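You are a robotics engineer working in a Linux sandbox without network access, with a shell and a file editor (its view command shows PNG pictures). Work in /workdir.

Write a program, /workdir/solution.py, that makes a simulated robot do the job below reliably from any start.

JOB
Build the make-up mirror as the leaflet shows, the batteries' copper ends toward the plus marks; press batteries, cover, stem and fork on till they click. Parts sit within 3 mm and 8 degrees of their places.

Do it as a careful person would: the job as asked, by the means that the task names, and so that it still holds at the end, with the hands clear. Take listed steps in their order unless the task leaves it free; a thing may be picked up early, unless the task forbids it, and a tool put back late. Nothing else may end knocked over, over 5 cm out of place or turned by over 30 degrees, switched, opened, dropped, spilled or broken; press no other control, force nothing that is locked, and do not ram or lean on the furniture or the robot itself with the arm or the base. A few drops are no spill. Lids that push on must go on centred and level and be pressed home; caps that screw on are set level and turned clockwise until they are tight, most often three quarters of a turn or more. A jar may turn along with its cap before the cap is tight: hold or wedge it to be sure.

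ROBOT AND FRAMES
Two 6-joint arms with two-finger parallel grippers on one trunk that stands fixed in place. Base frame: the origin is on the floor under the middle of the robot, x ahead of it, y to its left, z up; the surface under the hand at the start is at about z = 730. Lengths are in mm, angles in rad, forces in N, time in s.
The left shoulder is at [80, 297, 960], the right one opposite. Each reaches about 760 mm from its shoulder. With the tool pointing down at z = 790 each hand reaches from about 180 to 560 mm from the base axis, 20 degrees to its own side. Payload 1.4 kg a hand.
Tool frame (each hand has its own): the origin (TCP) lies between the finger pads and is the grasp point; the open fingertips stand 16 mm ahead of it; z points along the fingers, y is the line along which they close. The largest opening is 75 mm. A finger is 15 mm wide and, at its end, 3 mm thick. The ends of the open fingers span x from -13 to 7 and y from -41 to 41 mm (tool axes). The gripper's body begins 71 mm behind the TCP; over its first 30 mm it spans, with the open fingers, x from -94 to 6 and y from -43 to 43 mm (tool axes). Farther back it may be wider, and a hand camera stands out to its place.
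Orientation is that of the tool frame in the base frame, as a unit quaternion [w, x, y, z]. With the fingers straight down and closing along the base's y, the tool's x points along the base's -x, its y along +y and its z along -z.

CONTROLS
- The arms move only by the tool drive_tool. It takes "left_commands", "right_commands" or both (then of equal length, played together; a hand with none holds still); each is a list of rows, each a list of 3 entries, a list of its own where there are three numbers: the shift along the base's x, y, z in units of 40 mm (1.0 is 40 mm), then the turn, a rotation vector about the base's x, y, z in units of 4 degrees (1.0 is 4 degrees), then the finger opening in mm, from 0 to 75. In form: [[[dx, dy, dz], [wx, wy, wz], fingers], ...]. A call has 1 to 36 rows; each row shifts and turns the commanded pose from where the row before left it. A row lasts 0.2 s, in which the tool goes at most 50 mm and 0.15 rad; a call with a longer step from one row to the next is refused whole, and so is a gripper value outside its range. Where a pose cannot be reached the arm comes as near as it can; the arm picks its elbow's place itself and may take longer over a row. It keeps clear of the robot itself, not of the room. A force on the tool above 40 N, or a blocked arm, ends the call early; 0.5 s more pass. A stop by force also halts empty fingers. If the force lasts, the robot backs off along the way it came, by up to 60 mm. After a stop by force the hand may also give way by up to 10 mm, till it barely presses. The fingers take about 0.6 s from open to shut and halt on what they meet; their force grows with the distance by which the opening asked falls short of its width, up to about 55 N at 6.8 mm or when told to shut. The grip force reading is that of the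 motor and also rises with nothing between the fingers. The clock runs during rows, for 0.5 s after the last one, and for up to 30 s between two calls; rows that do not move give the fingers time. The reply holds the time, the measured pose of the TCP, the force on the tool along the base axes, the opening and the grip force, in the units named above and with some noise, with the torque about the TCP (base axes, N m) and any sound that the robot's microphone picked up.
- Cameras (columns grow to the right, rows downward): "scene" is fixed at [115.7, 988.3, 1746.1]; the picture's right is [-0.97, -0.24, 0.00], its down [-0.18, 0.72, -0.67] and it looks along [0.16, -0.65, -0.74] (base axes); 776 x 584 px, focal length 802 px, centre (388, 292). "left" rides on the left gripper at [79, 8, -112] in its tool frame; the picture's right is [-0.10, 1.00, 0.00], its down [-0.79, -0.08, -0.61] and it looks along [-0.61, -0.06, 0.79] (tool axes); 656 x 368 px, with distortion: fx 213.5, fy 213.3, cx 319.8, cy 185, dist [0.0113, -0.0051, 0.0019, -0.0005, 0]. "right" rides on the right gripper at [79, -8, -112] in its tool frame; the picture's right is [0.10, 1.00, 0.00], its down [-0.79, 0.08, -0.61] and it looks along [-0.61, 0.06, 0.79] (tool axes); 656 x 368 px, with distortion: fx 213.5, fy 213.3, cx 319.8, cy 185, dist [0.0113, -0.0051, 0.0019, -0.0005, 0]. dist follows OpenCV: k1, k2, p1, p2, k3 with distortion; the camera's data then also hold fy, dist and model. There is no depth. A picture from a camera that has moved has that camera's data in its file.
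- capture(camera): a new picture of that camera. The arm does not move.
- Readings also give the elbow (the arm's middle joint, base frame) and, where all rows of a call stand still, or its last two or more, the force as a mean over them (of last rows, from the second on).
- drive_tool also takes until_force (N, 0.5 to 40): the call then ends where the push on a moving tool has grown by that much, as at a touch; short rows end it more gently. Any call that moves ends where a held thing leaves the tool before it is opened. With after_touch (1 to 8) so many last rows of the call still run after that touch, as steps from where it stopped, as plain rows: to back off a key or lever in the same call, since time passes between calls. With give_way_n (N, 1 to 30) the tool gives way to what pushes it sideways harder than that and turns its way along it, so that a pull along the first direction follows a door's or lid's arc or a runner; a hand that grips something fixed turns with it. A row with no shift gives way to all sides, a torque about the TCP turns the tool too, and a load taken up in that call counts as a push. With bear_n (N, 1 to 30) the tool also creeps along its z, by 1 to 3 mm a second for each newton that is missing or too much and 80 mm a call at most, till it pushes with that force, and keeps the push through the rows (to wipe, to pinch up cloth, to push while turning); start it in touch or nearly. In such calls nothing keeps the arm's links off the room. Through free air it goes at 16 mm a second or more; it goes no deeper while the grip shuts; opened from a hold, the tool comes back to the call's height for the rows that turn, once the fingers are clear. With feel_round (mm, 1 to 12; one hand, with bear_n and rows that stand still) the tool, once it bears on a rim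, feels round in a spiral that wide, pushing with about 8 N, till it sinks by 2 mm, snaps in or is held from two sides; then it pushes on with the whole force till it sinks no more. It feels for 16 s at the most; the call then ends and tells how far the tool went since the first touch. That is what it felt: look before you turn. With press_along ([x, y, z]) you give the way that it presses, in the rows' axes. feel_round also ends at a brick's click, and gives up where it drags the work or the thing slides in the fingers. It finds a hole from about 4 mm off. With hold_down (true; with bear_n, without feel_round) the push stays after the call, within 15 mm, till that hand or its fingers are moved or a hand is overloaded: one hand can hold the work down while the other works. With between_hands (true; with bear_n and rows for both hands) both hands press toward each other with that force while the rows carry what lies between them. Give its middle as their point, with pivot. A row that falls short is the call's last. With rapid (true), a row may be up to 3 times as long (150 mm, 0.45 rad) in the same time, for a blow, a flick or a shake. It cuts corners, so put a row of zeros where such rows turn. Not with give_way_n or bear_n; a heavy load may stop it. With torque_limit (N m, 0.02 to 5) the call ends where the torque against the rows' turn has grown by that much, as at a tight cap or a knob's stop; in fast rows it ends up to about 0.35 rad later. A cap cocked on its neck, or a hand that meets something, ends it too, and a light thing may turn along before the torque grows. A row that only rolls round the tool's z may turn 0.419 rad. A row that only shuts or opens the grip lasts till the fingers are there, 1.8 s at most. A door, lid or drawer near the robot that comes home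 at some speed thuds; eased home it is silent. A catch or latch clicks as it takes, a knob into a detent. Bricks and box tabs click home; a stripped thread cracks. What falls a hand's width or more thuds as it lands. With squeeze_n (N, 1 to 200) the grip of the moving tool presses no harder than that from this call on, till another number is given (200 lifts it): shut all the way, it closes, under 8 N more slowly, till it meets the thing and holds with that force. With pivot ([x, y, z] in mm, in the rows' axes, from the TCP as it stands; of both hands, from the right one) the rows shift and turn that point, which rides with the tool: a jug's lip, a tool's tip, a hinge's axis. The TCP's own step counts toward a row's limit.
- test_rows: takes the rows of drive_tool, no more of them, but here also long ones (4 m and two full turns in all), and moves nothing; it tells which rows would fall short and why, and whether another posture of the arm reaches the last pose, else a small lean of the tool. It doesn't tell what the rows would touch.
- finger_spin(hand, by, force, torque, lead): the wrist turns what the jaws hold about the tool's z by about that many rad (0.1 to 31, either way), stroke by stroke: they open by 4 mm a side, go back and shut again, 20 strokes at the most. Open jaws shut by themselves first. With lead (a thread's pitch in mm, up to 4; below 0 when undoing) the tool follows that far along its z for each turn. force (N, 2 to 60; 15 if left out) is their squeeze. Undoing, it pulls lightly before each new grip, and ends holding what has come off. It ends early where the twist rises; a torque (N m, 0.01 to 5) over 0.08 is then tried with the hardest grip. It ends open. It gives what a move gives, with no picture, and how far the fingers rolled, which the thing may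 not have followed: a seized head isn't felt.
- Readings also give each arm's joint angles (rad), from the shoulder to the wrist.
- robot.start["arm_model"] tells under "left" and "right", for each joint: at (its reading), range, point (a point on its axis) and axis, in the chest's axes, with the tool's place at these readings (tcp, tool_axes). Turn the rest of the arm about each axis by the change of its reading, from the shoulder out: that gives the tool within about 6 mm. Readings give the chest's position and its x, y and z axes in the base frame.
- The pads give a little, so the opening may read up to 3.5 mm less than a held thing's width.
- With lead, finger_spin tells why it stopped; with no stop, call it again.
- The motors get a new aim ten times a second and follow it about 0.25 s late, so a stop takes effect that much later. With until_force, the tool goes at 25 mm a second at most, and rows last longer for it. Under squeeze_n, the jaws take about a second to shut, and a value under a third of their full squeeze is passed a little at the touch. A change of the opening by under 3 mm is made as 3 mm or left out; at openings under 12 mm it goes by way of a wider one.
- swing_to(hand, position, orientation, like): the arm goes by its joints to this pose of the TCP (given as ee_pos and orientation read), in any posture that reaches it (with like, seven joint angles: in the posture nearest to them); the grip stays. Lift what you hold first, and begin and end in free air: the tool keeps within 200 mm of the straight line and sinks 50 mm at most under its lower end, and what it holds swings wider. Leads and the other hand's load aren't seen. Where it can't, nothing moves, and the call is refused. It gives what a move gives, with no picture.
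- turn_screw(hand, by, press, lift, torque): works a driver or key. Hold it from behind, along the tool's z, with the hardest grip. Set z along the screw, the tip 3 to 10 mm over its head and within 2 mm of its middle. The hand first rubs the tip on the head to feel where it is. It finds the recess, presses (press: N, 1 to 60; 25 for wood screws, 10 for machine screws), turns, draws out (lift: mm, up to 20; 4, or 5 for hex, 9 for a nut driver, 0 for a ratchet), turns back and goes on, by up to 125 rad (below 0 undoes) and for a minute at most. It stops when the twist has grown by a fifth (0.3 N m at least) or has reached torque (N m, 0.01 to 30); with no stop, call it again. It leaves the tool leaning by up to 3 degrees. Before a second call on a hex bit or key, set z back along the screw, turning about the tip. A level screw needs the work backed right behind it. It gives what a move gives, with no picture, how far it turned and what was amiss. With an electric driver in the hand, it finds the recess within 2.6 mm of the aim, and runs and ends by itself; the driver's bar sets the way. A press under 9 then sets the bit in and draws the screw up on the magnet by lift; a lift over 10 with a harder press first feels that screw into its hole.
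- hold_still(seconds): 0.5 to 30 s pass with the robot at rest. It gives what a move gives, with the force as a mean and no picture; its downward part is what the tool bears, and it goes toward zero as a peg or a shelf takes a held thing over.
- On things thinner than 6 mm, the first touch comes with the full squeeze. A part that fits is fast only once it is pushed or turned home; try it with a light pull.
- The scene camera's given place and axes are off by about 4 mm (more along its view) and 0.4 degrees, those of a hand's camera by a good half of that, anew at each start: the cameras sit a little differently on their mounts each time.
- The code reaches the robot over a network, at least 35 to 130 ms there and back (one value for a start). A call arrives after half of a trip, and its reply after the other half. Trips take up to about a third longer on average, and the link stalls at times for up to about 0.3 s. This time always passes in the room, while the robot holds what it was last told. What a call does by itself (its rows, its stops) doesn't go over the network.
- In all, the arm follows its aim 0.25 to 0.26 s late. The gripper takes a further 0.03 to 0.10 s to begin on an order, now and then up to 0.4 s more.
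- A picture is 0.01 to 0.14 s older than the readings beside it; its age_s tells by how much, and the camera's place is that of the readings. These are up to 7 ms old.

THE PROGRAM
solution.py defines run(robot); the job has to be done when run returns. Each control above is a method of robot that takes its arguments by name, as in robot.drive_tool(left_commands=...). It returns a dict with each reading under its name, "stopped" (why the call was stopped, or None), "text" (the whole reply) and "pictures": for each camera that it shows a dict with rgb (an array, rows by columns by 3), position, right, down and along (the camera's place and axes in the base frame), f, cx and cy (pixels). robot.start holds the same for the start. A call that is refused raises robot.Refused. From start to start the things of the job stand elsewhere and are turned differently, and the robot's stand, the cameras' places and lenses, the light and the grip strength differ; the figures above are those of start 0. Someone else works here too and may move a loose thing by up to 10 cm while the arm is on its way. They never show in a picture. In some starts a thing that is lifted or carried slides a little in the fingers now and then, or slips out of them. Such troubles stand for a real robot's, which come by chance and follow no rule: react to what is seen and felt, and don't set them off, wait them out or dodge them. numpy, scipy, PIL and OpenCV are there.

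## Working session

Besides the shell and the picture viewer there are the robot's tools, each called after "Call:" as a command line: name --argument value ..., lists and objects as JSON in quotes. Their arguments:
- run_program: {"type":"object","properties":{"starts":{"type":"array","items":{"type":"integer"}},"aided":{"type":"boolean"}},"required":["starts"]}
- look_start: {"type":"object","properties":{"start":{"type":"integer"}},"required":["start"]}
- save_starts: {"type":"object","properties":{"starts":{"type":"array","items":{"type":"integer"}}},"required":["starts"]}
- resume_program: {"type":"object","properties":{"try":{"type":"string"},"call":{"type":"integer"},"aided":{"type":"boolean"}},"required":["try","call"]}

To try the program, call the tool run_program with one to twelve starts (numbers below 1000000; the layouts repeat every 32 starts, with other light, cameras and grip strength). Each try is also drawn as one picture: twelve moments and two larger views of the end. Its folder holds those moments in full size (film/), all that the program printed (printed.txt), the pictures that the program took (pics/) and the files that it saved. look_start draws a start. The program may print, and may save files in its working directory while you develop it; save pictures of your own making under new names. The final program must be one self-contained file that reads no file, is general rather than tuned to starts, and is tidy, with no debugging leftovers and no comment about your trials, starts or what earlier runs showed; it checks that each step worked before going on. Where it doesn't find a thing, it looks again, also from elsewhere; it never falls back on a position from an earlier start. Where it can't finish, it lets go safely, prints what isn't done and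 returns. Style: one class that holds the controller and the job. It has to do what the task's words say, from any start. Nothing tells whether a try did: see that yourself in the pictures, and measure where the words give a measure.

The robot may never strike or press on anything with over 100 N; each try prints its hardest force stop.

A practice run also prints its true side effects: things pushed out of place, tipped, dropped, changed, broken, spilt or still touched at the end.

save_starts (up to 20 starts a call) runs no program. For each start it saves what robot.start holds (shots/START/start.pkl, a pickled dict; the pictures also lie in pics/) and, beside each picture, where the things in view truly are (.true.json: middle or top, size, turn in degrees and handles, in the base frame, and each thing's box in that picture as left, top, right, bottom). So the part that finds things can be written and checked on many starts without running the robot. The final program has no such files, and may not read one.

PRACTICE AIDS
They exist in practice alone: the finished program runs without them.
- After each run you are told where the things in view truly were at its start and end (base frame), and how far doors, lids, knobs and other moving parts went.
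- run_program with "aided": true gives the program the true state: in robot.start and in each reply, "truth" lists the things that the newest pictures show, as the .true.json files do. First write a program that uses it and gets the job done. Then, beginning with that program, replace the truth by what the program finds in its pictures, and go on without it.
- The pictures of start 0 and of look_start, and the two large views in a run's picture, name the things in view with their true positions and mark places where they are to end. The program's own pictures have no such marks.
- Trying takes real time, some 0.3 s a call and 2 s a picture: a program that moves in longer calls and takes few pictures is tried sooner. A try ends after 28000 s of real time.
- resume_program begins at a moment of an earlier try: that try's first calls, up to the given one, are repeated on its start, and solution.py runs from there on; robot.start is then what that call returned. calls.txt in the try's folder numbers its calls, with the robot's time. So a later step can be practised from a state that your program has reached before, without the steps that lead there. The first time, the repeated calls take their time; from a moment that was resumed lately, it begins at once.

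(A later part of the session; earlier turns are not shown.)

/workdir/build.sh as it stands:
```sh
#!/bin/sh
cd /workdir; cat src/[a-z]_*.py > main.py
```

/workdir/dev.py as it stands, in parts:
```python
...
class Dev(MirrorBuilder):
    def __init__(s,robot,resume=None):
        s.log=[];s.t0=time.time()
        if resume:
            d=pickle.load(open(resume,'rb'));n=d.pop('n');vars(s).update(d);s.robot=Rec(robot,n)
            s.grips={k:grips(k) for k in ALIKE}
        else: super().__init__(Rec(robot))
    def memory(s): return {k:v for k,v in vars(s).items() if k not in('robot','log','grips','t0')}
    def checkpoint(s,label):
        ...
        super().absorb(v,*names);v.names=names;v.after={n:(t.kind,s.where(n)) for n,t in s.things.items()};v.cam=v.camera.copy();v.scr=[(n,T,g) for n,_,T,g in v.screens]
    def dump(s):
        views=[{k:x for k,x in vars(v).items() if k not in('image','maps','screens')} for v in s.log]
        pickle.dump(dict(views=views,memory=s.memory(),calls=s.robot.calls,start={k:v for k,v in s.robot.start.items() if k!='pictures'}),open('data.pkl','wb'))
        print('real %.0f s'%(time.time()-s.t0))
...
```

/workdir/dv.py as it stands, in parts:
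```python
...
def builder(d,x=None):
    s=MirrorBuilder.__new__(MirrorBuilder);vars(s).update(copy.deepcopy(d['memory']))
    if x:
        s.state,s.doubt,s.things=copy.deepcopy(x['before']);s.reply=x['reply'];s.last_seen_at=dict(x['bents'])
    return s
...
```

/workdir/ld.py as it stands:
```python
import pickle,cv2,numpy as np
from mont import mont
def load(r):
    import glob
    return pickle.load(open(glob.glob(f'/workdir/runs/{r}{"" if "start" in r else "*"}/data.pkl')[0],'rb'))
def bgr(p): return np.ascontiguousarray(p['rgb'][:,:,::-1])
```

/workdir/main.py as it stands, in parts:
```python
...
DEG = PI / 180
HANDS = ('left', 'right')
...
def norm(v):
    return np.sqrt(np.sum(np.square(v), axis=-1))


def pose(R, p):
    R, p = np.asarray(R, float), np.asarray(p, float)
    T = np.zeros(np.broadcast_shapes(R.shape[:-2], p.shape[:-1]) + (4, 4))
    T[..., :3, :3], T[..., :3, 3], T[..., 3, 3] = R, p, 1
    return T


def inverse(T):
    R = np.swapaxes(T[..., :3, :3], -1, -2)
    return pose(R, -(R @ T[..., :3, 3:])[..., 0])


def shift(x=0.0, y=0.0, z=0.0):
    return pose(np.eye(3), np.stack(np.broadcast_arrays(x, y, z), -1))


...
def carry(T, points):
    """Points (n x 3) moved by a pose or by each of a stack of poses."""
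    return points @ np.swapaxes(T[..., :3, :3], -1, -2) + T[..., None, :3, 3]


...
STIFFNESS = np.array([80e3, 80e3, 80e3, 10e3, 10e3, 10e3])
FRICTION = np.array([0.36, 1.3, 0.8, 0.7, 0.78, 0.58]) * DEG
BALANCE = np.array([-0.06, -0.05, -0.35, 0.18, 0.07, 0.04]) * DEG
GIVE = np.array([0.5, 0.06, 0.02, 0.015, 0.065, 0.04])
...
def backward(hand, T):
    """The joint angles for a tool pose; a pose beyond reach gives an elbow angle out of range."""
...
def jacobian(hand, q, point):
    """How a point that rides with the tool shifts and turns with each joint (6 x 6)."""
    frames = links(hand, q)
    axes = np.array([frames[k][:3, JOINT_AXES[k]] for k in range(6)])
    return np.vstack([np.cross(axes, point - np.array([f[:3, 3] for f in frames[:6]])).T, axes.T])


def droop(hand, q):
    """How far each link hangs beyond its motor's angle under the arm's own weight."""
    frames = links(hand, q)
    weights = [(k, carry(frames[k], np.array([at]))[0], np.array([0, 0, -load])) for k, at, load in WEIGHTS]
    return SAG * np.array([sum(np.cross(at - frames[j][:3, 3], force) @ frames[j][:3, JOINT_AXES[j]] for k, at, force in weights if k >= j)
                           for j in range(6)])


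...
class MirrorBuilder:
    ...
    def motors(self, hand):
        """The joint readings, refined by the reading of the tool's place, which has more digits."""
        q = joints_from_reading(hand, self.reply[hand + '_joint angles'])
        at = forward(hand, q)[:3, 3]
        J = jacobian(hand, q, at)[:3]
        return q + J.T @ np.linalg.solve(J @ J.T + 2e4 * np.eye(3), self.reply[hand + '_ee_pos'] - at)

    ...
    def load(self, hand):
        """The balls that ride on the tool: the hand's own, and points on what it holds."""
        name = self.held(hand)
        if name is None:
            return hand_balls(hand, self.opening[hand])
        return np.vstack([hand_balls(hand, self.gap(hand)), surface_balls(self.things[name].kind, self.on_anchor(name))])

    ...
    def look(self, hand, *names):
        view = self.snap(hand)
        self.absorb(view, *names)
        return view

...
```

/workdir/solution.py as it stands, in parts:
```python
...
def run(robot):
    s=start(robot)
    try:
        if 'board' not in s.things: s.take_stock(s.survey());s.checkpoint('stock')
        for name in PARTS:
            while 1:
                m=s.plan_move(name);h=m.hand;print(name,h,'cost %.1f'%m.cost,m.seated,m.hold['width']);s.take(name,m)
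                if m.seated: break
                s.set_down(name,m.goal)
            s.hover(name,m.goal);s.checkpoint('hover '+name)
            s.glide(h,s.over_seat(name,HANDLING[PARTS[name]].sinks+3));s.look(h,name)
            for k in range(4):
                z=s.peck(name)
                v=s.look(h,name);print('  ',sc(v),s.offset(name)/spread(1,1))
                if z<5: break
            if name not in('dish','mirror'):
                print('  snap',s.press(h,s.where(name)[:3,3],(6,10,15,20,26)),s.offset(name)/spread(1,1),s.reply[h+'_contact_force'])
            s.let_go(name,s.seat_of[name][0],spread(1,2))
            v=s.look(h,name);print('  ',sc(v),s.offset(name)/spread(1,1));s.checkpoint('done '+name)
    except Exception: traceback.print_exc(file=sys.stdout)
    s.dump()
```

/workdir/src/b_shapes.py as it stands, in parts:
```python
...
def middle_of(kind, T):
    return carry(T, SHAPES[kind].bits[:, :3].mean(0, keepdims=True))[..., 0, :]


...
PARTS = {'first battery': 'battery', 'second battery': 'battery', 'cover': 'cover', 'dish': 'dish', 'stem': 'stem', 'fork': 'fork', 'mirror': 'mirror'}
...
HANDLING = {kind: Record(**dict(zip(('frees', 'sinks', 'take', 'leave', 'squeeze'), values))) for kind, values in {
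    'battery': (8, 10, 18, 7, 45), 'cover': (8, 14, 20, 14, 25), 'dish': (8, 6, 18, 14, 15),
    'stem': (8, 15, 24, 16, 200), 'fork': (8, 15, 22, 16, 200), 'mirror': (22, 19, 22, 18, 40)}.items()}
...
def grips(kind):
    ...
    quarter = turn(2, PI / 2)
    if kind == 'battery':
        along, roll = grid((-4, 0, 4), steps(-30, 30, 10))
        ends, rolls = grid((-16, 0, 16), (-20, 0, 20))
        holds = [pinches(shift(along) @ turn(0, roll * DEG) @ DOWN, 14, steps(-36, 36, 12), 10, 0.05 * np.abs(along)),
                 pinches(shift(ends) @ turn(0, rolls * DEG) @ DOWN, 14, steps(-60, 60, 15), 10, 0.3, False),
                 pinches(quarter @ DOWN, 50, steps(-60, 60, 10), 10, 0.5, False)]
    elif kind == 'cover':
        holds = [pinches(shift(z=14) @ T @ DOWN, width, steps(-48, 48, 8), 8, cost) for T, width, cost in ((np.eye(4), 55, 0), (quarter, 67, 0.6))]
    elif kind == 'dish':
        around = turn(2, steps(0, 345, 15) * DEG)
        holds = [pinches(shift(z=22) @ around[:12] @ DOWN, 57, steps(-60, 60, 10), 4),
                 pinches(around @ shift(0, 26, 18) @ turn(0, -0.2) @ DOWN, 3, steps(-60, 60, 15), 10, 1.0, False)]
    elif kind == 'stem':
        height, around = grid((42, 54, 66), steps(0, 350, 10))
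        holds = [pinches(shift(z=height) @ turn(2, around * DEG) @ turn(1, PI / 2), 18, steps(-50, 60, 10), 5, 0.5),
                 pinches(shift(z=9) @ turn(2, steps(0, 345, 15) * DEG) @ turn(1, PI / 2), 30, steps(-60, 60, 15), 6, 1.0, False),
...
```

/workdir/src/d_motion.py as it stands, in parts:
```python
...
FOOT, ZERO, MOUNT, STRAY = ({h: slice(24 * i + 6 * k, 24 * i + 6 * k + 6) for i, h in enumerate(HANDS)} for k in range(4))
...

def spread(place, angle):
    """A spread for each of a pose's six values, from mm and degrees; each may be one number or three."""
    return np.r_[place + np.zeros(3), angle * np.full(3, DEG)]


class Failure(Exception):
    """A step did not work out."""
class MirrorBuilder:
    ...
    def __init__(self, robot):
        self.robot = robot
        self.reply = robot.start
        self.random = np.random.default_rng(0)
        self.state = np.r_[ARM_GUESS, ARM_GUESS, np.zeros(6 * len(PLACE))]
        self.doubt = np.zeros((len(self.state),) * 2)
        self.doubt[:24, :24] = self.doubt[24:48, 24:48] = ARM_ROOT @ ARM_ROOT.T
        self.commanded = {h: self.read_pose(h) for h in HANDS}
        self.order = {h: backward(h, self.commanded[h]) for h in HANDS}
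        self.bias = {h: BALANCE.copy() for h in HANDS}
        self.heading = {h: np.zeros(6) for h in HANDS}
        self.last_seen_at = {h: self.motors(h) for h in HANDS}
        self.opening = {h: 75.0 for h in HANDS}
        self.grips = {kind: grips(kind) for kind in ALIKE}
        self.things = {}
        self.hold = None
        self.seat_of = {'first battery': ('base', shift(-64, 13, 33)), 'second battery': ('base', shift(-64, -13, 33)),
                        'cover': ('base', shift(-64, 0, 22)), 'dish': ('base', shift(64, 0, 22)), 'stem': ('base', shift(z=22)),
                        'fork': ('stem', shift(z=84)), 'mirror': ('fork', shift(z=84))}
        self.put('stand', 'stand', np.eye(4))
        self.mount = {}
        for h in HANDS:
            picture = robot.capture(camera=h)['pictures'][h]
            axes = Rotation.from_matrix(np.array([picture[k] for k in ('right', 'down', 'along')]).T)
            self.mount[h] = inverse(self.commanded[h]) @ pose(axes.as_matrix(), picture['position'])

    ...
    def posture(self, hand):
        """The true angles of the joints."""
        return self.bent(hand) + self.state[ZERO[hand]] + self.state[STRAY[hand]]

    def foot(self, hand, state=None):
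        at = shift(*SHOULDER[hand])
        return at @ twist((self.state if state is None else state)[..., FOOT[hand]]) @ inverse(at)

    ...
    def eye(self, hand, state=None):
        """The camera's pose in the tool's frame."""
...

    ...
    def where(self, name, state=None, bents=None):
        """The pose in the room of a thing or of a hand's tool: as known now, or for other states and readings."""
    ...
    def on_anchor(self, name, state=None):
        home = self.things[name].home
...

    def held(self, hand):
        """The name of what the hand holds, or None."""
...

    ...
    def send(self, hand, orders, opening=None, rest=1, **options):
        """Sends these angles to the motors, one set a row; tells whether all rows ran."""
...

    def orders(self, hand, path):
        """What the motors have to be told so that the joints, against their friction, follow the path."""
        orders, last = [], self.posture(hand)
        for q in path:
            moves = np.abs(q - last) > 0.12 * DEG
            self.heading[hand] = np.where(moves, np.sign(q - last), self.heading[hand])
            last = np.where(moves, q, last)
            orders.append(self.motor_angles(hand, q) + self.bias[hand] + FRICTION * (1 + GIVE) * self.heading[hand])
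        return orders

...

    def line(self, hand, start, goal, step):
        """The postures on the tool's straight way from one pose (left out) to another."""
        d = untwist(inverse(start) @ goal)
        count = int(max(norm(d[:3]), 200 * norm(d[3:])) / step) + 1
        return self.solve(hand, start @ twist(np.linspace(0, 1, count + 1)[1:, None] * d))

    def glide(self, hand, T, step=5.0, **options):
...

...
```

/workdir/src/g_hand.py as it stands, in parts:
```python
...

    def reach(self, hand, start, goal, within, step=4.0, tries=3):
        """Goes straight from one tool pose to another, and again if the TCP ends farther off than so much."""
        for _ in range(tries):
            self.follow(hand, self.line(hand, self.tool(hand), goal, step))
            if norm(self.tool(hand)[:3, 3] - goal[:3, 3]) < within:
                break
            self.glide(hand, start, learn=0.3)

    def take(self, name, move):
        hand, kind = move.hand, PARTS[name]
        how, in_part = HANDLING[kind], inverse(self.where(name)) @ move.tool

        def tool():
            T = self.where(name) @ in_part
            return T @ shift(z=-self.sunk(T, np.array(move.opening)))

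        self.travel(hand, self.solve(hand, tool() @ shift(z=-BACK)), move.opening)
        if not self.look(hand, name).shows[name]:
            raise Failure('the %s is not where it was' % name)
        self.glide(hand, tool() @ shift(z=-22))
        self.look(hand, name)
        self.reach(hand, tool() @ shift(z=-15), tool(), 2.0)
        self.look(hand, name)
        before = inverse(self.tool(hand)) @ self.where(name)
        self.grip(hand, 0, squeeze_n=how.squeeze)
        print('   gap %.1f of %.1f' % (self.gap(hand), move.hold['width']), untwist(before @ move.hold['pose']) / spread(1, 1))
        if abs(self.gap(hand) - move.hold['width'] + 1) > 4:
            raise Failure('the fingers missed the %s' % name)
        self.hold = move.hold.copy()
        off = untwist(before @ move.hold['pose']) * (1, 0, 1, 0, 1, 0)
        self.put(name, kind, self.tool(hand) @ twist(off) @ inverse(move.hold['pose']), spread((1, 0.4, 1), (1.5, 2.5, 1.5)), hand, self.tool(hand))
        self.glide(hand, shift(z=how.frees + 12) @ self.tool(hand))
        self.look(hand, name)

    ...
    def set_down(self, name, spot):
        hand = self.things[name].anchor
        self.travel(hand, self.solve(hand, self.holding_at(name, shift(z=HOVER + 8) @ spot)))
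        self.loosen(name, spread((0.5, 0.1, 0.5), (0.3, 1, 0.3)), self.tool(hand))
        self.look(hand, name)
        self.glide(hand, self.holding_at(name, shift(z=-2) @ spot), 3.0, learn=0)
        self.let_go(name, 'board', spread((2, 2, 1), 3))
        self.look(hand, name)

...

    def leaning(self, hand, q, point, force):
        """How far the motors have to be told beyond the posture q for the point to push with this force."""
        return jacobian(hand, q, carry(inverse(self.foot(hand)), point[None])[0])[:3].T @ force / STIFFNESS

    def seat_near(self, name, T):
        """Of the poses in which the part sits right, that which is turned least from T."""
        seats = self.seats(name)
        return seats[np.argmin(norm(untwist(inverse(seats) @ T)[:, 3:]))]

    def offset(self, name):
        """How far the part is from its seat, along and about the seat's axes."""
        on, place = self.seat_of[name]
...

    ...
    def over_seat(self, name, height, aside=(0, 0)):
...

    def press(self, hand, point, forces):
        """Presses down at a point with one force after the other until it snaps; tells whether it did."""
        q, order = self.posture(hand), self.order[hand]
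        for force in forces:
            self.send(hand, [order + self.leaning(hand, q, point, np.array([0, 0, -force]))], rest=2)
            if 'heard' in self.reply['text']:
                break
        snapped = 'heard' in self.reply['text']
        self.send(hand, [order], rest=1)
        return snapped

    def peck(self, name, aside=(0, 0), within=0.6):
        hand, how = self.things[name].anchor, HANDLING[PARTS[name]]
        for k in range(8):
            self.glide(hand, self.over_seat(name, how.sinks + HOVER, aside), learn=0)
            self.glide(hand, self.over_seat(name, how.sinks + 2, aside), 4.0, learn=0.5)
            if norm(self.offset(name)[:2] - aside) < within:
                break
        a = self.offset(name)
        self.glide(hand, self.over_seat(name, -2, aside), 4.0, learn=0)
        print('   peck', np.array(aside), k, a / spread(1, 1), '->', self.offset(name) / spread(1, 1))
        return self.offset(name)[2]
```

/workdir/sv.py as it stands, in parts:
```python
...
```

Call:
resume_program --try "019_start34" --call 37 --aided true

```text
start 34: the program ran to its end; ended at 180 s after 68 calls; force stops 0; side effects: mirror cover is still touched; picture: runs/020_start34/film.png
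truly, at the start (base frame, mm): earring dish middle [262.0, -217.0, 752.0], turned 79.0 degrees; round mirror middle [445.0, -153.0, 799.0], turned -89.0 degrees; battery middle [209.0, 253.0, 747.0], turned 17.0 degrees; battery middle [468.0, 133.0, 747.0], turned 41.0 degrees; battery cover middle [260.0, 339.0, 752.0], turned -176.0 degrees; mirror stem middle [385.0, -149.0, 754.0], turned 70.0 degrees; mirror fork middle [487.0, 316.0, 749.0], turned -15.0 degrees; mirror base middle [375.0, 70.0, 758.0], turned -89.0 degrees; blue work board middle [355.0, 70.0, 766.0], turned -89.0 degrees
truly, at the end (base frame, mm): round mirror middle [445.0, -153.0, 799.0], turned -89.0 degrees; battery cover middle [257.0, 337.0, 774.0], turned 3.0 degrees; mirror fork middle [487.0, 316.0, 749.0], turned -15.0 degrees; blue work board middle [355.0, 70.0, 766.0], turned -89.0 degrees
first battery left cost 1.8 True 14.0
   gap 12.8 of 14.0 [ 0.2  0.1 -1.7 -0.2  0.  -0.3]
# 48 hover first battery t=96
   peck [0 0] 7 [-0.4 -1.  10.5 -0.4  0.2 -0. ] -> [ 0.2  1.   4.3 -0.1 -0.1  0.2]
   board 0.62/82 base 0.51/330 first 0.41/34 [ 0.2  0.2  4.7 -0.3 -0.3  0.1]
   TEXT 69 ['heard: snap'] None
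  snap True [ 0.  -0.3 -0.8 -0.2 -0.3  0.2] [0.4, -0.1, 4.4]
   board 0.65/87 base 0.54/392 first 0.52/61 [-0.2 -0.2 -0.7 -0.2  0.3 -0.1]
# 73 done first battery t=127
second battery left cost 1.0 True 14.0
   gap 12.9 of 14.0 [-0.2 -1.2  0.2  0.3 -0.5  0.5]
# 84 hover second battery t=148
   peck [0 0] 0 [ 0.5  0.  12.1 -0.2  0.3  0.2] -> [ 1.6 -0.1  2.8  0.  -0.2 -0.3]
   board 0.67/84 base 0.55/331 secon 0.49/33 [ 1.1  0.1  3.   0.1 -0.4 -0. ]
   TEXT 92 ['heard: snap'] None
  snap True [ 1.2 -0.2 -1.6  0.3 -0.4 -0. ] [-0.6, 0.6, 7.6]
   board 0.65/91 base 0.54/414 secon 0.55/53 [ 1.1 -0.2 -1.6  0.3 -1.1 -0.8]
# 96 done second battery t=161
cover left cost 1.7 True 67.0
   gap 22.1 of 67.0 [-0.5 -1.2 -0.7  0.1  0.5 -0.3]
Traceback (most recent call last):
  File "solution.py", line 9, in run
    m=s.plan_move(name);h=m.hand;print(name,h,'cost %.1f'%m.cost,m.seated,m.hold['width']);s.take(name,m)
                                                                                           ~~~~~~^^^^^^^^
  File "/workdir/main.py", line 1366, in take
    raise Failure('the fingers missed the %s' % name)
main.Failure: the fingers missed the cover
real 151 s
```

```bash
cd /workdir && python3 sv.py 020 97 120 2; python3 -c "
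from dv import *
d=load('020')
for n,name,k,r in d['calls'][-9:]:
    if name!='capture': print(n,k.get('squeeze_n'),len(k['left_commands']),k['left_commands'][-1][2],r['time_s'],r['left_ee_pos'],r['left_finger_gap'],r['left_finger_force'],r['left_contact_force'])
"; ls runs/020_start34/film
```

```text
97 None 34 75.0 169.0 [259.6, 340.0, 808.6] 75.0 0.0 [1.6, -0.2, -0.3]
99 None 6 75.0 170.9 [252.7, 338.1, 781.0] 75.0 0.0 [-0.9, -0.1, 1.4]
101 None 6 75.0 172.9 [257.3, 336.6, 761.5] 75.0 0.0 [0.6, -0.3, 0.7]
102 None 5 75.0 174.5 [264.0, 344.5, 782.6] 75.0 0.1 [-0.9, 0.4, -1.3]
103 None 7 75.0 176.5 [256.0, 338.9, 761.4] 75.0 0.1 [0.3, -0.6, 1.0]
105 25 3 0.0 180.0 [254.9, 338.5, 760.3] 22.1 21.7 [-1.1, -0.5, 1.6]
00_0s.png
01_12s.png
02_33s.png
03_47s.png
04_61s.png
05_75s.png
06_96s.png
07_108s.png
08_122s.png
09_141s.png
10_169s.png
11_180s.png
```

View /workdir/v/a.png

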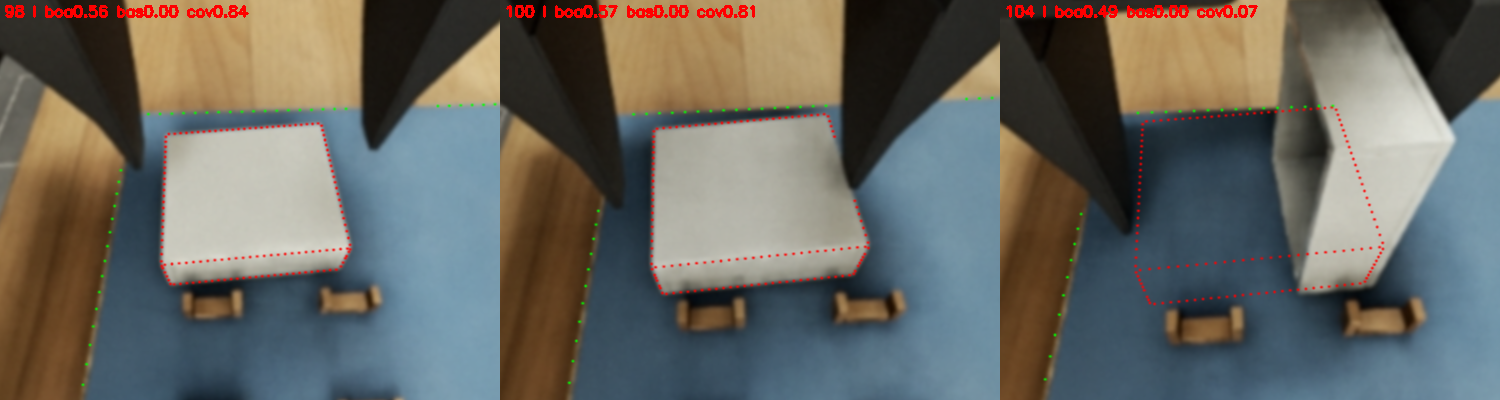

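View /workdir/runs/020_start34/film.png

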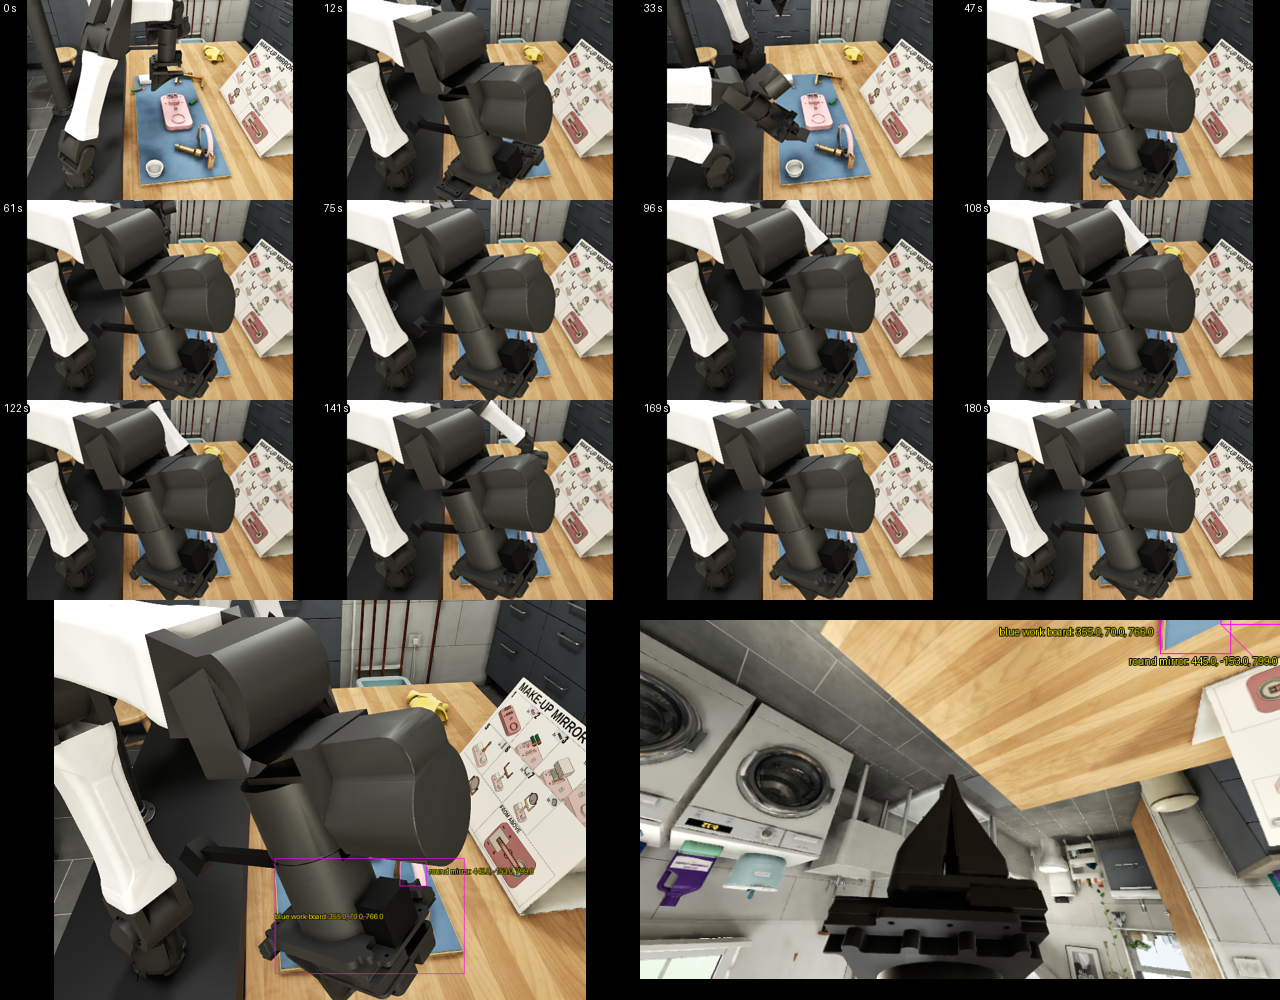

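```bash
cd /workdir && cat > t21.py <<'EOF'
from dv import *
import sys
d=load(sys.argv[1]);h='left'
s=builder(d)
T=d['memory']['commanded'][h].copy();out=[]
for n,name,k,r in d['calls'][::-1]:
    if name=='drive_tool' and h+'_commands' in k:
        s.reply=r;seq=[backward(h,T)]
        for row in k[h+'_commands'][::-1]:
            T=pose(Rotation.from_rotvec(-np.array(row[1])*4*DEG).as_matrix()@T[:3,:3],T[:3,3]-40*np.array(row[0]));seq.append(backward(h,T))
        out.append((n,np.array(seq[::-1]),s.motors(h)))
out=out[::-1]
np.set_printoptions(formatter={'float':lambda x:'%5.2f'%x})
for (n0,_,q0),(n,seq,q) in zip(out,out[1:]):
    print(n,'%2d'%len(seq),'moved',np.clip((q-q0)/DEG,-9.9,9.9),'lag',(seq[-1]-q)/DEG,'dorder',np.clip((seq[-1]-seq[0])/DEG,-9.9,9.9))
EOF
python3 t21.py 020
```

```text
40  7 moved [-1.44  4.13  1.48 -5.79 -0.01  0.80] lag [-0.19  0.72  0.14 -0.43 -0.65  0.42] dorder [-1.95  4.13  1.46 -5.77 -0.02  0.62]
42  8 moved [-0.48  3.97  1.96 -6.19 -0.03  0.70] lag [-0.14  0.67  0.20 -0.42 -0.71  0.43] dorder [-0.42  3.92  2.01 -6.18 -0.09  0.70]
44  4 moved [ 0.01  0.00 -0.03  0.09  0.01  0.11] lag [-0.15  0.67  0.22 -0.51 -0.72  0.31] dorder [ 0.00  0.00  0.00  0.00  0.00  0.00]
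45  6 moved [-0.09 -6.10 -1.30  5.37 -0.14  0.39] lag [-0.06 -0.70 -0.90  1.10 -0.56  0.02] dorder [-0.01 -7.46 -2.41  6.99  0.03  0.11]
47 23 moved [-9.90  9.90 -9.90  9.90  9.90 -9.90] lag [-0.20  1.07 -0.95  0.87  0.98 -0.88] dorder [-9.90  9.90 -9.90  9.90  9.90 -9.90]
49  4 moved [-0.12  1.26 -0.46 -0.91  0.61 -0.40] lag [-0.20  0.93 -0.81 -0.62  1.01 -0.59] dorder [-0.11  1.12 -0.31 -2.40  0.63 -0.12]
51  5 moved [-0.02 -1.64 -0.18  1.47  0.39  0.46] lag [-0.27 -1.25 -1.28  0.98  0.90  0.44] dorder [-0.09 -3.82 -0.65  3.07  0.27  1.48]
52  5 moved [-0.17  1.51  0.94 -2.05  0.13  0.12] lag [-0.11  1.09  0.03 -0.10  0.76  0.33] dorder [-0.01  3.85  2.25 -3.13 -0.00  0.01]
53  5 moved [ 0.55 -1.02 -1.63  2.47 -0.14 -0.40] lag [ 0.50 -1.70 -0.96  0.81 -0.76 -0.48] dorder [ 1.16 -3.81 -2.62  3.38 -1.66 -1.22]
54  5 moved [-0.32  0.87  1.29 -2.22 -0.37  0.28] lag [-0.28  1.28  0.01 -0.11 -0.39  0.45] dorder [-1.09  3.85  2.25 -3.13 -0.00  1.22]
55  5 moved [-0.16 -0.88 -1.48  2.43  0.27  0.12] lag [-0.20 -1.56 -0.95  0.71  1.09  0.29] dorder [-0.08 -3.73 -2.44  3.25  1.76 -0.04]
56  5 moved [-0.06  0.98  1.28 -2.22  0.31 -0.13] lag [-0.16  1.31  0.03 -0.20  0.78 -0.77] dorder [-0.01  3.85  2.25 -3.13 -0.00 -1.19]
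57  4 moved [-0.05 -0.91 -1.45  2.03 -0.08 -0.16] lag [-0.10 -1.56 -0.86  0.91 -0.80 -0.67] dorder [ 0.01 -3.78 -2.34  3.14 -1.66 -0.06]
58  5 moved [ 0.62  1.51  0.69 -1.61 -0.41 -0.23] lag [ 0.35  0.77  0.70 -0.62 -0.39 -0.43] dorder [ 1.07  3.85  2.25 -3.13 -0.00  0.01]
59  5 moved [-0.63 -1.39 -0.08  1.70  0.00  0.41] lag [-0.21 -1.93  0.46  0.62 -0.35  0.36] dorder [-1.18 -4.09 -0.32  2.93  0.05  1.19]
60  5 moved [-0.02  0.92  0.57 -2.11  0.02 -0.01] lag [-0.20  1.00  0.51 -0.40 -0.37  0.38] dorder [-0.01  3.85  0.62 -3.13 -0.00  0.01]
61  4 moved [ 0.58 -1.65 -0.36  1.61  0.01  0.00] lag [ 0.31 -1.20 -1.33  1.12 -0.37  0.37] dorder [ 1.09 -3.85 -2.20  3.14  0.00 -0.01]
62  5 moved [-0.51  1.51  0.68 -1.69 -0.00  0.23] lag [-0.27  1.14  0.25 -0.32 -0.37  0.15] dorder [-1.09  3.85  2.25 -3.13 -0.00  0.01]
63  4 moved [-0.01 -0.68 -1.80  2.32 -0.00 -0.40] lag [-0.23 -1.96 -0.31  0.53 -0.37 -0.67] dorder [ 0.03 -3.78 -2.36  3.18  0.00 -1.22]
64  5 moved [-0.07  0.98  1.28 -1.93 -0.03 -0.23] lag [-0.18  0.91  0.66 -0.67 -0.34 -0.43] dorder [-0.01  3.85  2.25 -3.13 -0.00  0.01]
65  5 moved [ 0.49 -1.47 -0.51  1.59  0.03  0.22] lag [ 0.43 -1.56 -0.92  0.72 -0.37  0.54] dorder [ 1.09 -3.93 -2.10  2.98  0.00  1.19]
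66  5 moved [-0.03  1.68  0.61 -1.60 -0.01  0.12] lag [ 0.45  0.61  0.72 -0.82 -0.37  0.44] dorder [-0.01  3.85  2.25 -3.13 -0.00  0.01]
67  6 moved [ 0.07  0.75  0.22 -1.37 -0.03  0.06] lag [ 0.35  1.28  1.34 -1.93 -0.34  0.40] dorder [-0.02  1.42  0.83 -2.49 -0.00  0.02]
69  4 moved [-0.05  0.52  0.50 -1.30 -0.30  0.11] lag [ 0.40  2.21  1.48 -2.87 -2.09  0.25] dorder [ 0.00  1.44  0.64 -2.24 -2.05 -0.04]
70  3 moved [ 0.02 -0.04 -0.01  0.26  0.30  0.00] lag [ 0.37  0.80  0.85 -0.90 -0.34  0.29] dorder [ 0.00 -1.44 -0.64  2.24  2.05  0.04]
71  4 moved [-0.14 -0.05 -0.03  0.12  0.05 -0.12] lag [ 0.51  0.86  0.88 -1.02 -0.39  0.41] dorder [ 0.00  0.00  0.00  0.00  0.00  0.00]
72 11 moved [-1.44 -3.73 -5.27  8.58 -0.05  0.92] lag [-0.19 -1.53 -1.09  0.97 -0.54  0.46] dorder [-2.14 -6.11 -7.24  9.90 -0.20  0.98]
74 26 moved [ 9.90  8.78 -9.90 -4.20 -8.59  9.90] lag [-0.35  1.18  0.41  0.78 -0.66  0.55] dorder [ 9.90  9.90 -9.90 -4.39 -8.71  9.90]
76  7 moved [ 0.79  2.18  1.59 -3.92 -0.70  0.23] lag [ 0.34  1.31  0.43 -0.43 -0.87  0.41] dorder [ 1.49  2.32  1.61 -5.13 -0.91  0.09]
78  8 moved [-0.04  2.39  1.39 -3.41 -0.07  0.28] lag [ 0.33  1.25  0.31 -0.58 -0.96  0.39] dorder [-0.05  2.33  1.27 -3.55 -0.17  0.26]
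80  4 moved [ 0.06  0.02 -0.01 -0.19 -0.13  0.12] lag [ 0.27  1.23  0.32 -0.39 -0.83  0.27] dorder [ 0.00  0.00  0.00  0.00  0.00  0.00]
81  7 moved [ 0.06 -1.41 -1.87  3.70  0.02  0.11] lag [ 0.35 -2.22 -0.35  0.23 -0.94  0.32] dorder [ 0.14 -4.86 -2.54  4.32 -0.08  0.15]
83 28 moved [-9.90 -9.90  9.90 -9.90 -0.54 -9.90] lag [-0.23 -1.49  0.47 -0.42  0.75 -0.74] dorder [-9.90 -9.90  9.90 -9.90  1.14 -9.90]
85  5 moved [-0.00  1.53  0.64 -1.89  0.24 -0.40] lag [-0.19  1.26  0.14 -0.18  0.84 -0.50] dorder [ 0.03  4.28  0.31 -1.64  0.32 -0.17]
87  4 moved [ 0.03 -0.89 -1.72  2.50  0.30  0.18] lag [-0.26 -1.43 -0.86  0.96  0.70  0.62] dorder [-0.04 -3.59 -2.72  3.63  0.17  1.30]
88  5 moved [-0.08  1.70  0.68 -1.60  0.02  0.34] lag [-0.19  0.86  0.81 -0.82  0.69  0.29] dorder [-0.01  3.99  2.35 -3.38 -0.00  0.01]
89  6 moved [-0.06  0.91  1.07 -2.39 -0.32 -0.40] lag [-0.15  1.62  0.87 -1.39 -0.65 -0.49] dorder [-0.02  1.66  1.13 -2.96 -1.66 -1.19]
91  4 moved [-0.03  0.04  0.06 -0.08 -0.08  0.06] lag [-0.12  2.94  1.54 -2.22 -1.71 -0.57] dorder [ 0.00  1.36  0.74 -0.92 -1.13 -0.02]
92  4 moved [-0.06  0.45  0.65 -1.32 -0.02  0.00] lag [-0.07  3.40  1.39 -1.52 -2.44 -0.58] dorder [ 0.00  0.91  0.49 -0.61 -0.75 -0.01]
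93  3 moved [ 0.04 -0.09 -0.13  0.20  0.13 -0.01] lag [-0.11  1.22  0.29 -0.19 -0.69 -0.55] dorder [-0.00 -2.27 -1.23  1.53  1.88  0.03]
94  4 moved [-0.01  0.34  0.02  0.02 -0.12  0.00] lag [-0.09  0.88  0.28 -0.21 -0.57 -0.55] dorder [ 0.00  0.00  0.00  0.00  0.00  0.00]
95 12 moved [ 0.01 -6.10 -3.26  8.98 -0.23 -0.29] lag [-0.26 -1.20 -1.06  0.68 -0.54 -0.38] dorder [-0.16 -8.18 -4.59  9.87 -0.20 -0.12]
97 35 moved [ 9.90 -9.90  9.90 -9.90  2.96  9.90] lag [ 0.50 -0.92  0.51 -0.28  0.45  0.34] dorder [ 9.90 -9.90  9.90 -9.90  3.95  9.90]
99  7 moved [ 0.52  6.37  2.56 -7.31 -0.41 -0.92] lag [ 0.29  0.64  0.18 -0.24 -0.83 -0.55] dorder [ 0.30  7.92  2.24 -7.26 -1.69 -1.81]
101  7 moved [ 0.46  5.45  1.07 -7.19 -1.64 -0.63] lag [ 0.31  0.38  0.28 -0.11  0.39 -0.47] dorder [ 0.48  5.20  1.17 -7.07 -0.42 -0.55]
102  6 moved [-0.51 -5.72 -1.66  5.39  2.29  0.53] lag [-0.37 -0.91 -0.64  0.87  0.71  0.39] dorder [-1.20 -7.02 -2.58  6.36  2.61  1.39]
103  8 moved [-0.17  5.14  1.94 -5.43 -0.56 -0.29] lag [-0.11  0.94  0.21 -0.07 -0.66 -0.68] dorder [ 0.09  7.00  2.79 -6.37 -1.93 -1.37]
105  4 moved [ 0.05  0.39  0.00 -0.04 -0.08 -0.01] lag [-0.16  0.55  0.20 -0.03 -0.58 -0.68] dorder [ 0.00  0.00  0.00  0.00  0.00  0.00]
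```

```bash
cd /workdir && python3 - <<'EOF'
p='src/d_motion.py';t=open(p).read()
t=t.replace('''

def spread(place, angle):''','''
# How far each arm's joints trail their orders is learnt apart, as a vector of: their standing errors, their friction,
# and the weight in the hand.
TRAIL_GUESS = np.r_[BALANCE, FRICTION * (1 + GIVE), 0]
TRAIL_SPREAD = np.r_[np.array([0.1, 0.35, 0.3, 0.25, 0.2, 0.1]) * DEG, 0.25 * FRICTION, 0]
TRAIL_NOISE = np.array([0.1, 0.28, 0.28, 0.24, 0.12, 0.1]) * DEG


def spread(place, angle):''')
t=t.replace('''        self.bias = {h: BALANCE.copy() for h in HANDS}
''','''        self.trail = {h: TRAIL_GUESS.copy() for h in HANDS}
        self.trail_doubt = {h: np.diag(TRAIL_SPREAD ** 2) for h in HANDS}
''')
a=t.index("    def orders(self");b=t.index("    def line(self")
t=t[:a]+'''    def leaning(self, hand, q, point):
        """How far the motors have to be told beyond the posture q for the point to push down with one newton."""
        return -jacobian(hand, q, carry(inverse(self.foot(hand)), point[None])[0])[2] / STIFFNESS

    def trailing(self, hand, q, heading):
        """The matrix that turns what is learnt of an arm into how far its joints trail when they come to q with this heading."""
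        name = self.held(hand)
        load = middle_of(self.things[name].kind, self.tool(hand, q) @ self.on_anchor(name)) if name else None
        return np.c_[np.eye(6), np.diag(heading), -self.leaning(hand, q, load) if name else np.zeros(6)]

    def motor_angles(self, hand, q):
        return q - self.state[ZERO[hand]] - self.state[STRAY[hand]] - droop(hand, q)

    def follow(self, hand, path, opening=None, free=True, **options):
        """Follows the postures of a path, with orders that lead the joints by as much as they trail.
        If the path runs through free air, it learns from how far they did."""
        start = turned = last = self.posture(hand)
        heading, orders = np.zeros(6), []
        for q in path:
            moves = np.abs(q - last) > 0.15 * DEG
            turned = np.where(moves & (np.sign(q - last) != heading), last, turned)
            heading, last = np.where(moves, np.sign(q - last), heading), np.where(moves, q, last)
            H = self.trailing(hand, q, heading)
            orders.append(self.motor_angles(hand, np.where(heading, q, start)) + H @ self.trail[hand])
        if not self.send(hand, orders, opening, **options):
            raise Failure('the %s arm was stopped: %s' % (hand, self.reply['stopped']))
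        now, doubt = self.posture(hand), self.trail_doubt[hand]
        doubt += np.diag(np.square(TRAIL_SPREAD)) * min(0.01 + 0.4 * norm(now - start), 0.4)
        ran = free & ((now - turned) * heading > 0.25 * DEG) & ((last - turned) * heading > 0.5 * DEG)
        H, error = H[ran], (orders[-1] - self.motor_angles(hand, now) - H @ self.trail[hand])[ran]
        cover = H @ doubt @ H.T + np.diag(TRAIL_NOISE[ran] ** 2)
        gain, limit = doubt @ H.T @ np.linalg.inv(cover), 2.5 * np.sqrt(np.diag(cover))
        self.trail[hand] += gain @ np.clip(error, -limit, limit)
        doubt -= gain @ H @ doubt

'''+t[b:]
t=t.replace("        self.heading = {h: np.zeros(6) for h in HANDS}\n","")
open(p,'w').write(t)

p='src/b_shapes.py';t=open(p).read()
t=t.replace("((np.eye(4), 55, 0), (quarter, 67, 0.6))","((np.eye(4), 55, 0), (quarter, 67, 2.0))")
open(p,'w').write(t)

p='src/g_hand.py';t=open(p).read()
a=t.index("    def reach(self");b=t.index("    def take(self")
t=t[:a]+'''    def settle(self, hand, goal, within, away, tries=5):
        """Brings the TCP to within so much of a pose (along the tool's axes), coming anew from a pose farther away if need be."""
        for _ in range(tries):
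            self.glide(hand, goal)
            if norm((inverse(goal) @ self.tool(hand))[:3, 3] / within) < 1:
                break
            self.glide(hand, away)
        else:
            self.glide(hand, goal)

'''+t[b:]
t=t.replace('''        self.glide(hand, tool() @ shift(z=-22))
        self.look(hand, name)
        self.reach(hand, tool() @ shift(z=-15), tool(), 2.0)
''','''        self.settle(hand, tool() @ shift(z=-24), (2.5, 1.5, 4), tool() @ shift(z=-38))
        self.look(hand, name)
        self.glide(hand, tool(), free=False)
''')
t=t.replace('''        self.glide(hand, shift(z=how.frees + 12) @ self.tool(hand))
''','''        self.trail[hand][-1], self.trail_doubt[hand][-1], self.trail_doubt[hand][:, -1] = 0.5, 0, 0
        self.trail_doubt[hand][-1, -1] = 0.8 ** 2
        self.glide(hand, shift(z=how.frees + 12) @ self.tool(hand))
''')
t=t.replace(", learn=0.3)",")").replace("3.0, learn=0)","3.0, free=False)")
a=t.index("    def leaning(self");b=t.index("    def seat_near(self")
t=t[:a]+t[b:]
t=t.replace("order + self.leaning(hand, q, point, np.array([0, 0, -force]))","order + force * self.leaning(hand, q, point)")
a=t.index("    def peck(self")
t=t[:a]+'''    def peck(self, name, aside=(0, 0)):
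        hand, how = self.things[name].anchor, HANDLING[PARTS[name]]
        self.glide(hand, self.over_seat(name, how.sinks + 8, aside), free=False)
        a = self.offset(name)
        self.glide(hand, self.over_seat(name, -2, aside), 4.0, free=False)
        print('   peck', np.array(aside), a / spread(1, 1), '->', self.offset(name) / spread(1, 1))
        return self.offset(name)[2]
'''
open(p,'w').write(t)

t=open('dev.py').read()
t=t.replace("    def dump(s):","""    def follow(s,h,path,*a,**k):
        super().follow(h,path,*a,**k);s.moves.append((s.robot.n,h,path,s.posture(h),s.trail[h].copy(),k.get('free',True),s.tool(h)[:3,3]-s.tool(h,path[-1])[:3,3]))
    def dump(s):""").replace("s.log=[];","s.log=[];s.moves=[];").replace("'log','grips'","'log','moves','grips'").replace("calls=s.robot.calls,","calls=s.robot.calls,moves=s.moves,")
open('dev.py','w').write(t)
EOF
cat > mv.py <<'EOF'
from dv import *
import sys
d=load(sys.argv[1]);a,b=(map(int,sys.argv[2:4]) if len(sys.argv)>2 else (0,9999))
np.set_printoptions(formatter={'float':lambda x:'%4.1f'%x})
for n,h,path,q,tr,free,e in d['moves']:
    if a<=n<=b: print(n,h[0],'%2d'%len(path),'f' if free else ' ',e,'q',(q-path[-1])/DEG,'b',tr[:6]/DEG,'f',tr[6:12]/DEG,'W%.2f'%tr[12])
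EOF
sed -i "s/s.hover(name,m.goal);s.checkpoint/s.hover(name,m.goal);print('  W %.2f'%s.trail[h][-1]);s.checkpoint/; s/for k in range(4):/for k in range(8):/" solution.py; ./build.sh
```

```text
(no output)
```

Call:
run_program --starts '[34]' --aided true

```text
start 34: the program ran to its end; ended at 134 s after 65 calls; force stops 0; side effects: none; picture: runs/021_start34/film.png
truly, at the start (base frame, mm): earring dish middle [262.0, -217.0, 752.0], turned 79.0 degrees; round mirror middle [445.0, -153.0, 799.0], turned -89.0 degrees; battery middle [209.0, 253.0, 747.0], turned 17.0 degrees; battery middle [468.0, 133.0, 747.0], turned 41.0 degrees; battery cover middle [260.0, 339.0, 752.0], turned -176.0 degrees; mirror stem middle [385.0, -149.0, 754.0], turned 70.0 degrees; mirror fork middle [487.0, 316.0, 749.0], turned -15.0 degrees; mirror base middle [375.0, 70.0, 758.0], turned -89.0 degrees; blue work board middle [355.0, 70.0, 766.0], turned -89.0 degrees
truly, at the end (base frame, mm): round mirror middle [445.0, -153.0, 799.0], turned -89.0 degrees; battery middle [209.0, 253.0, 747.0], turned 17.0 degrees; battery middle [387.0, 135.0, 774.0], turned -89.0 degrees; battery cover middle [260.0, 339.0, 752.0], turned -176.0 degrees; mirror fork middle [487.0, 316.0, 749.0], turned -15.0 degrees; blue work board middle [355.0, 70.0, 766.0], turned -89.0 degrees; mirror base middle [375.0, 70.0, 758.0], turned -89.0 degrees
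# 38 stock t=77
first battery left cost 1.1 True 14.0
   gap 12.8 of 14.0 [-0.9 -0.3 -0.1  0.3 -0.4  0.2]
  W 0.22
# 49 hover first battery t=112
   peck [0 0] [-0.6 -1.7 16.7 -0.1 -0.1  0.1] -> [-0.8 -2.7  7.7 -0.1  0.4 -0. ]
   board 0.64/81 base 0.54/360 first 0.42/32 [-1.3 -2.6  7.8 -0.1  0.4 -0.1]
   peck [0 0] [ 1.5 -0.9 18.3 -0.  -0.4  0.1] -> [ 1.4 -0.7  4.   0.1  0.1 -0.2]
   board 0.67/79 base 0.55/373 first 0.38/37 [ 1.  -0.6  4.1  0.1  0.2 -0.2]
   TEXT 59 ['heard: snap'] None
  snap True [ 0.3 -0.1 -1.   0.1  0.2 -0. ] [-1.4, 0.1, 8.3]
   board 0.64/94 base 0.52/459 first 0.54/57 [ 0.8 -0.3 -0.8  0.1  0.4  0. ]
# 63 done first battery t=129
second battery left cost 1.0 True 14.0
Traceback (most recent call last):
  File "solution.py", line 9, in run
    m=s.plan_move(name);h=m.hand;print(name,h,'cost %.1f'%m.cost,m.seated,m.hold['width']);s.take(name,m)
                                                                                           ~~~~~~^^^^^^^^
  File "/workdir/main.py", line 1380, in take
    raise Failure('the %s is not where it was' % name)
main.Failure: the second battery is not where it was
real 141 s
```

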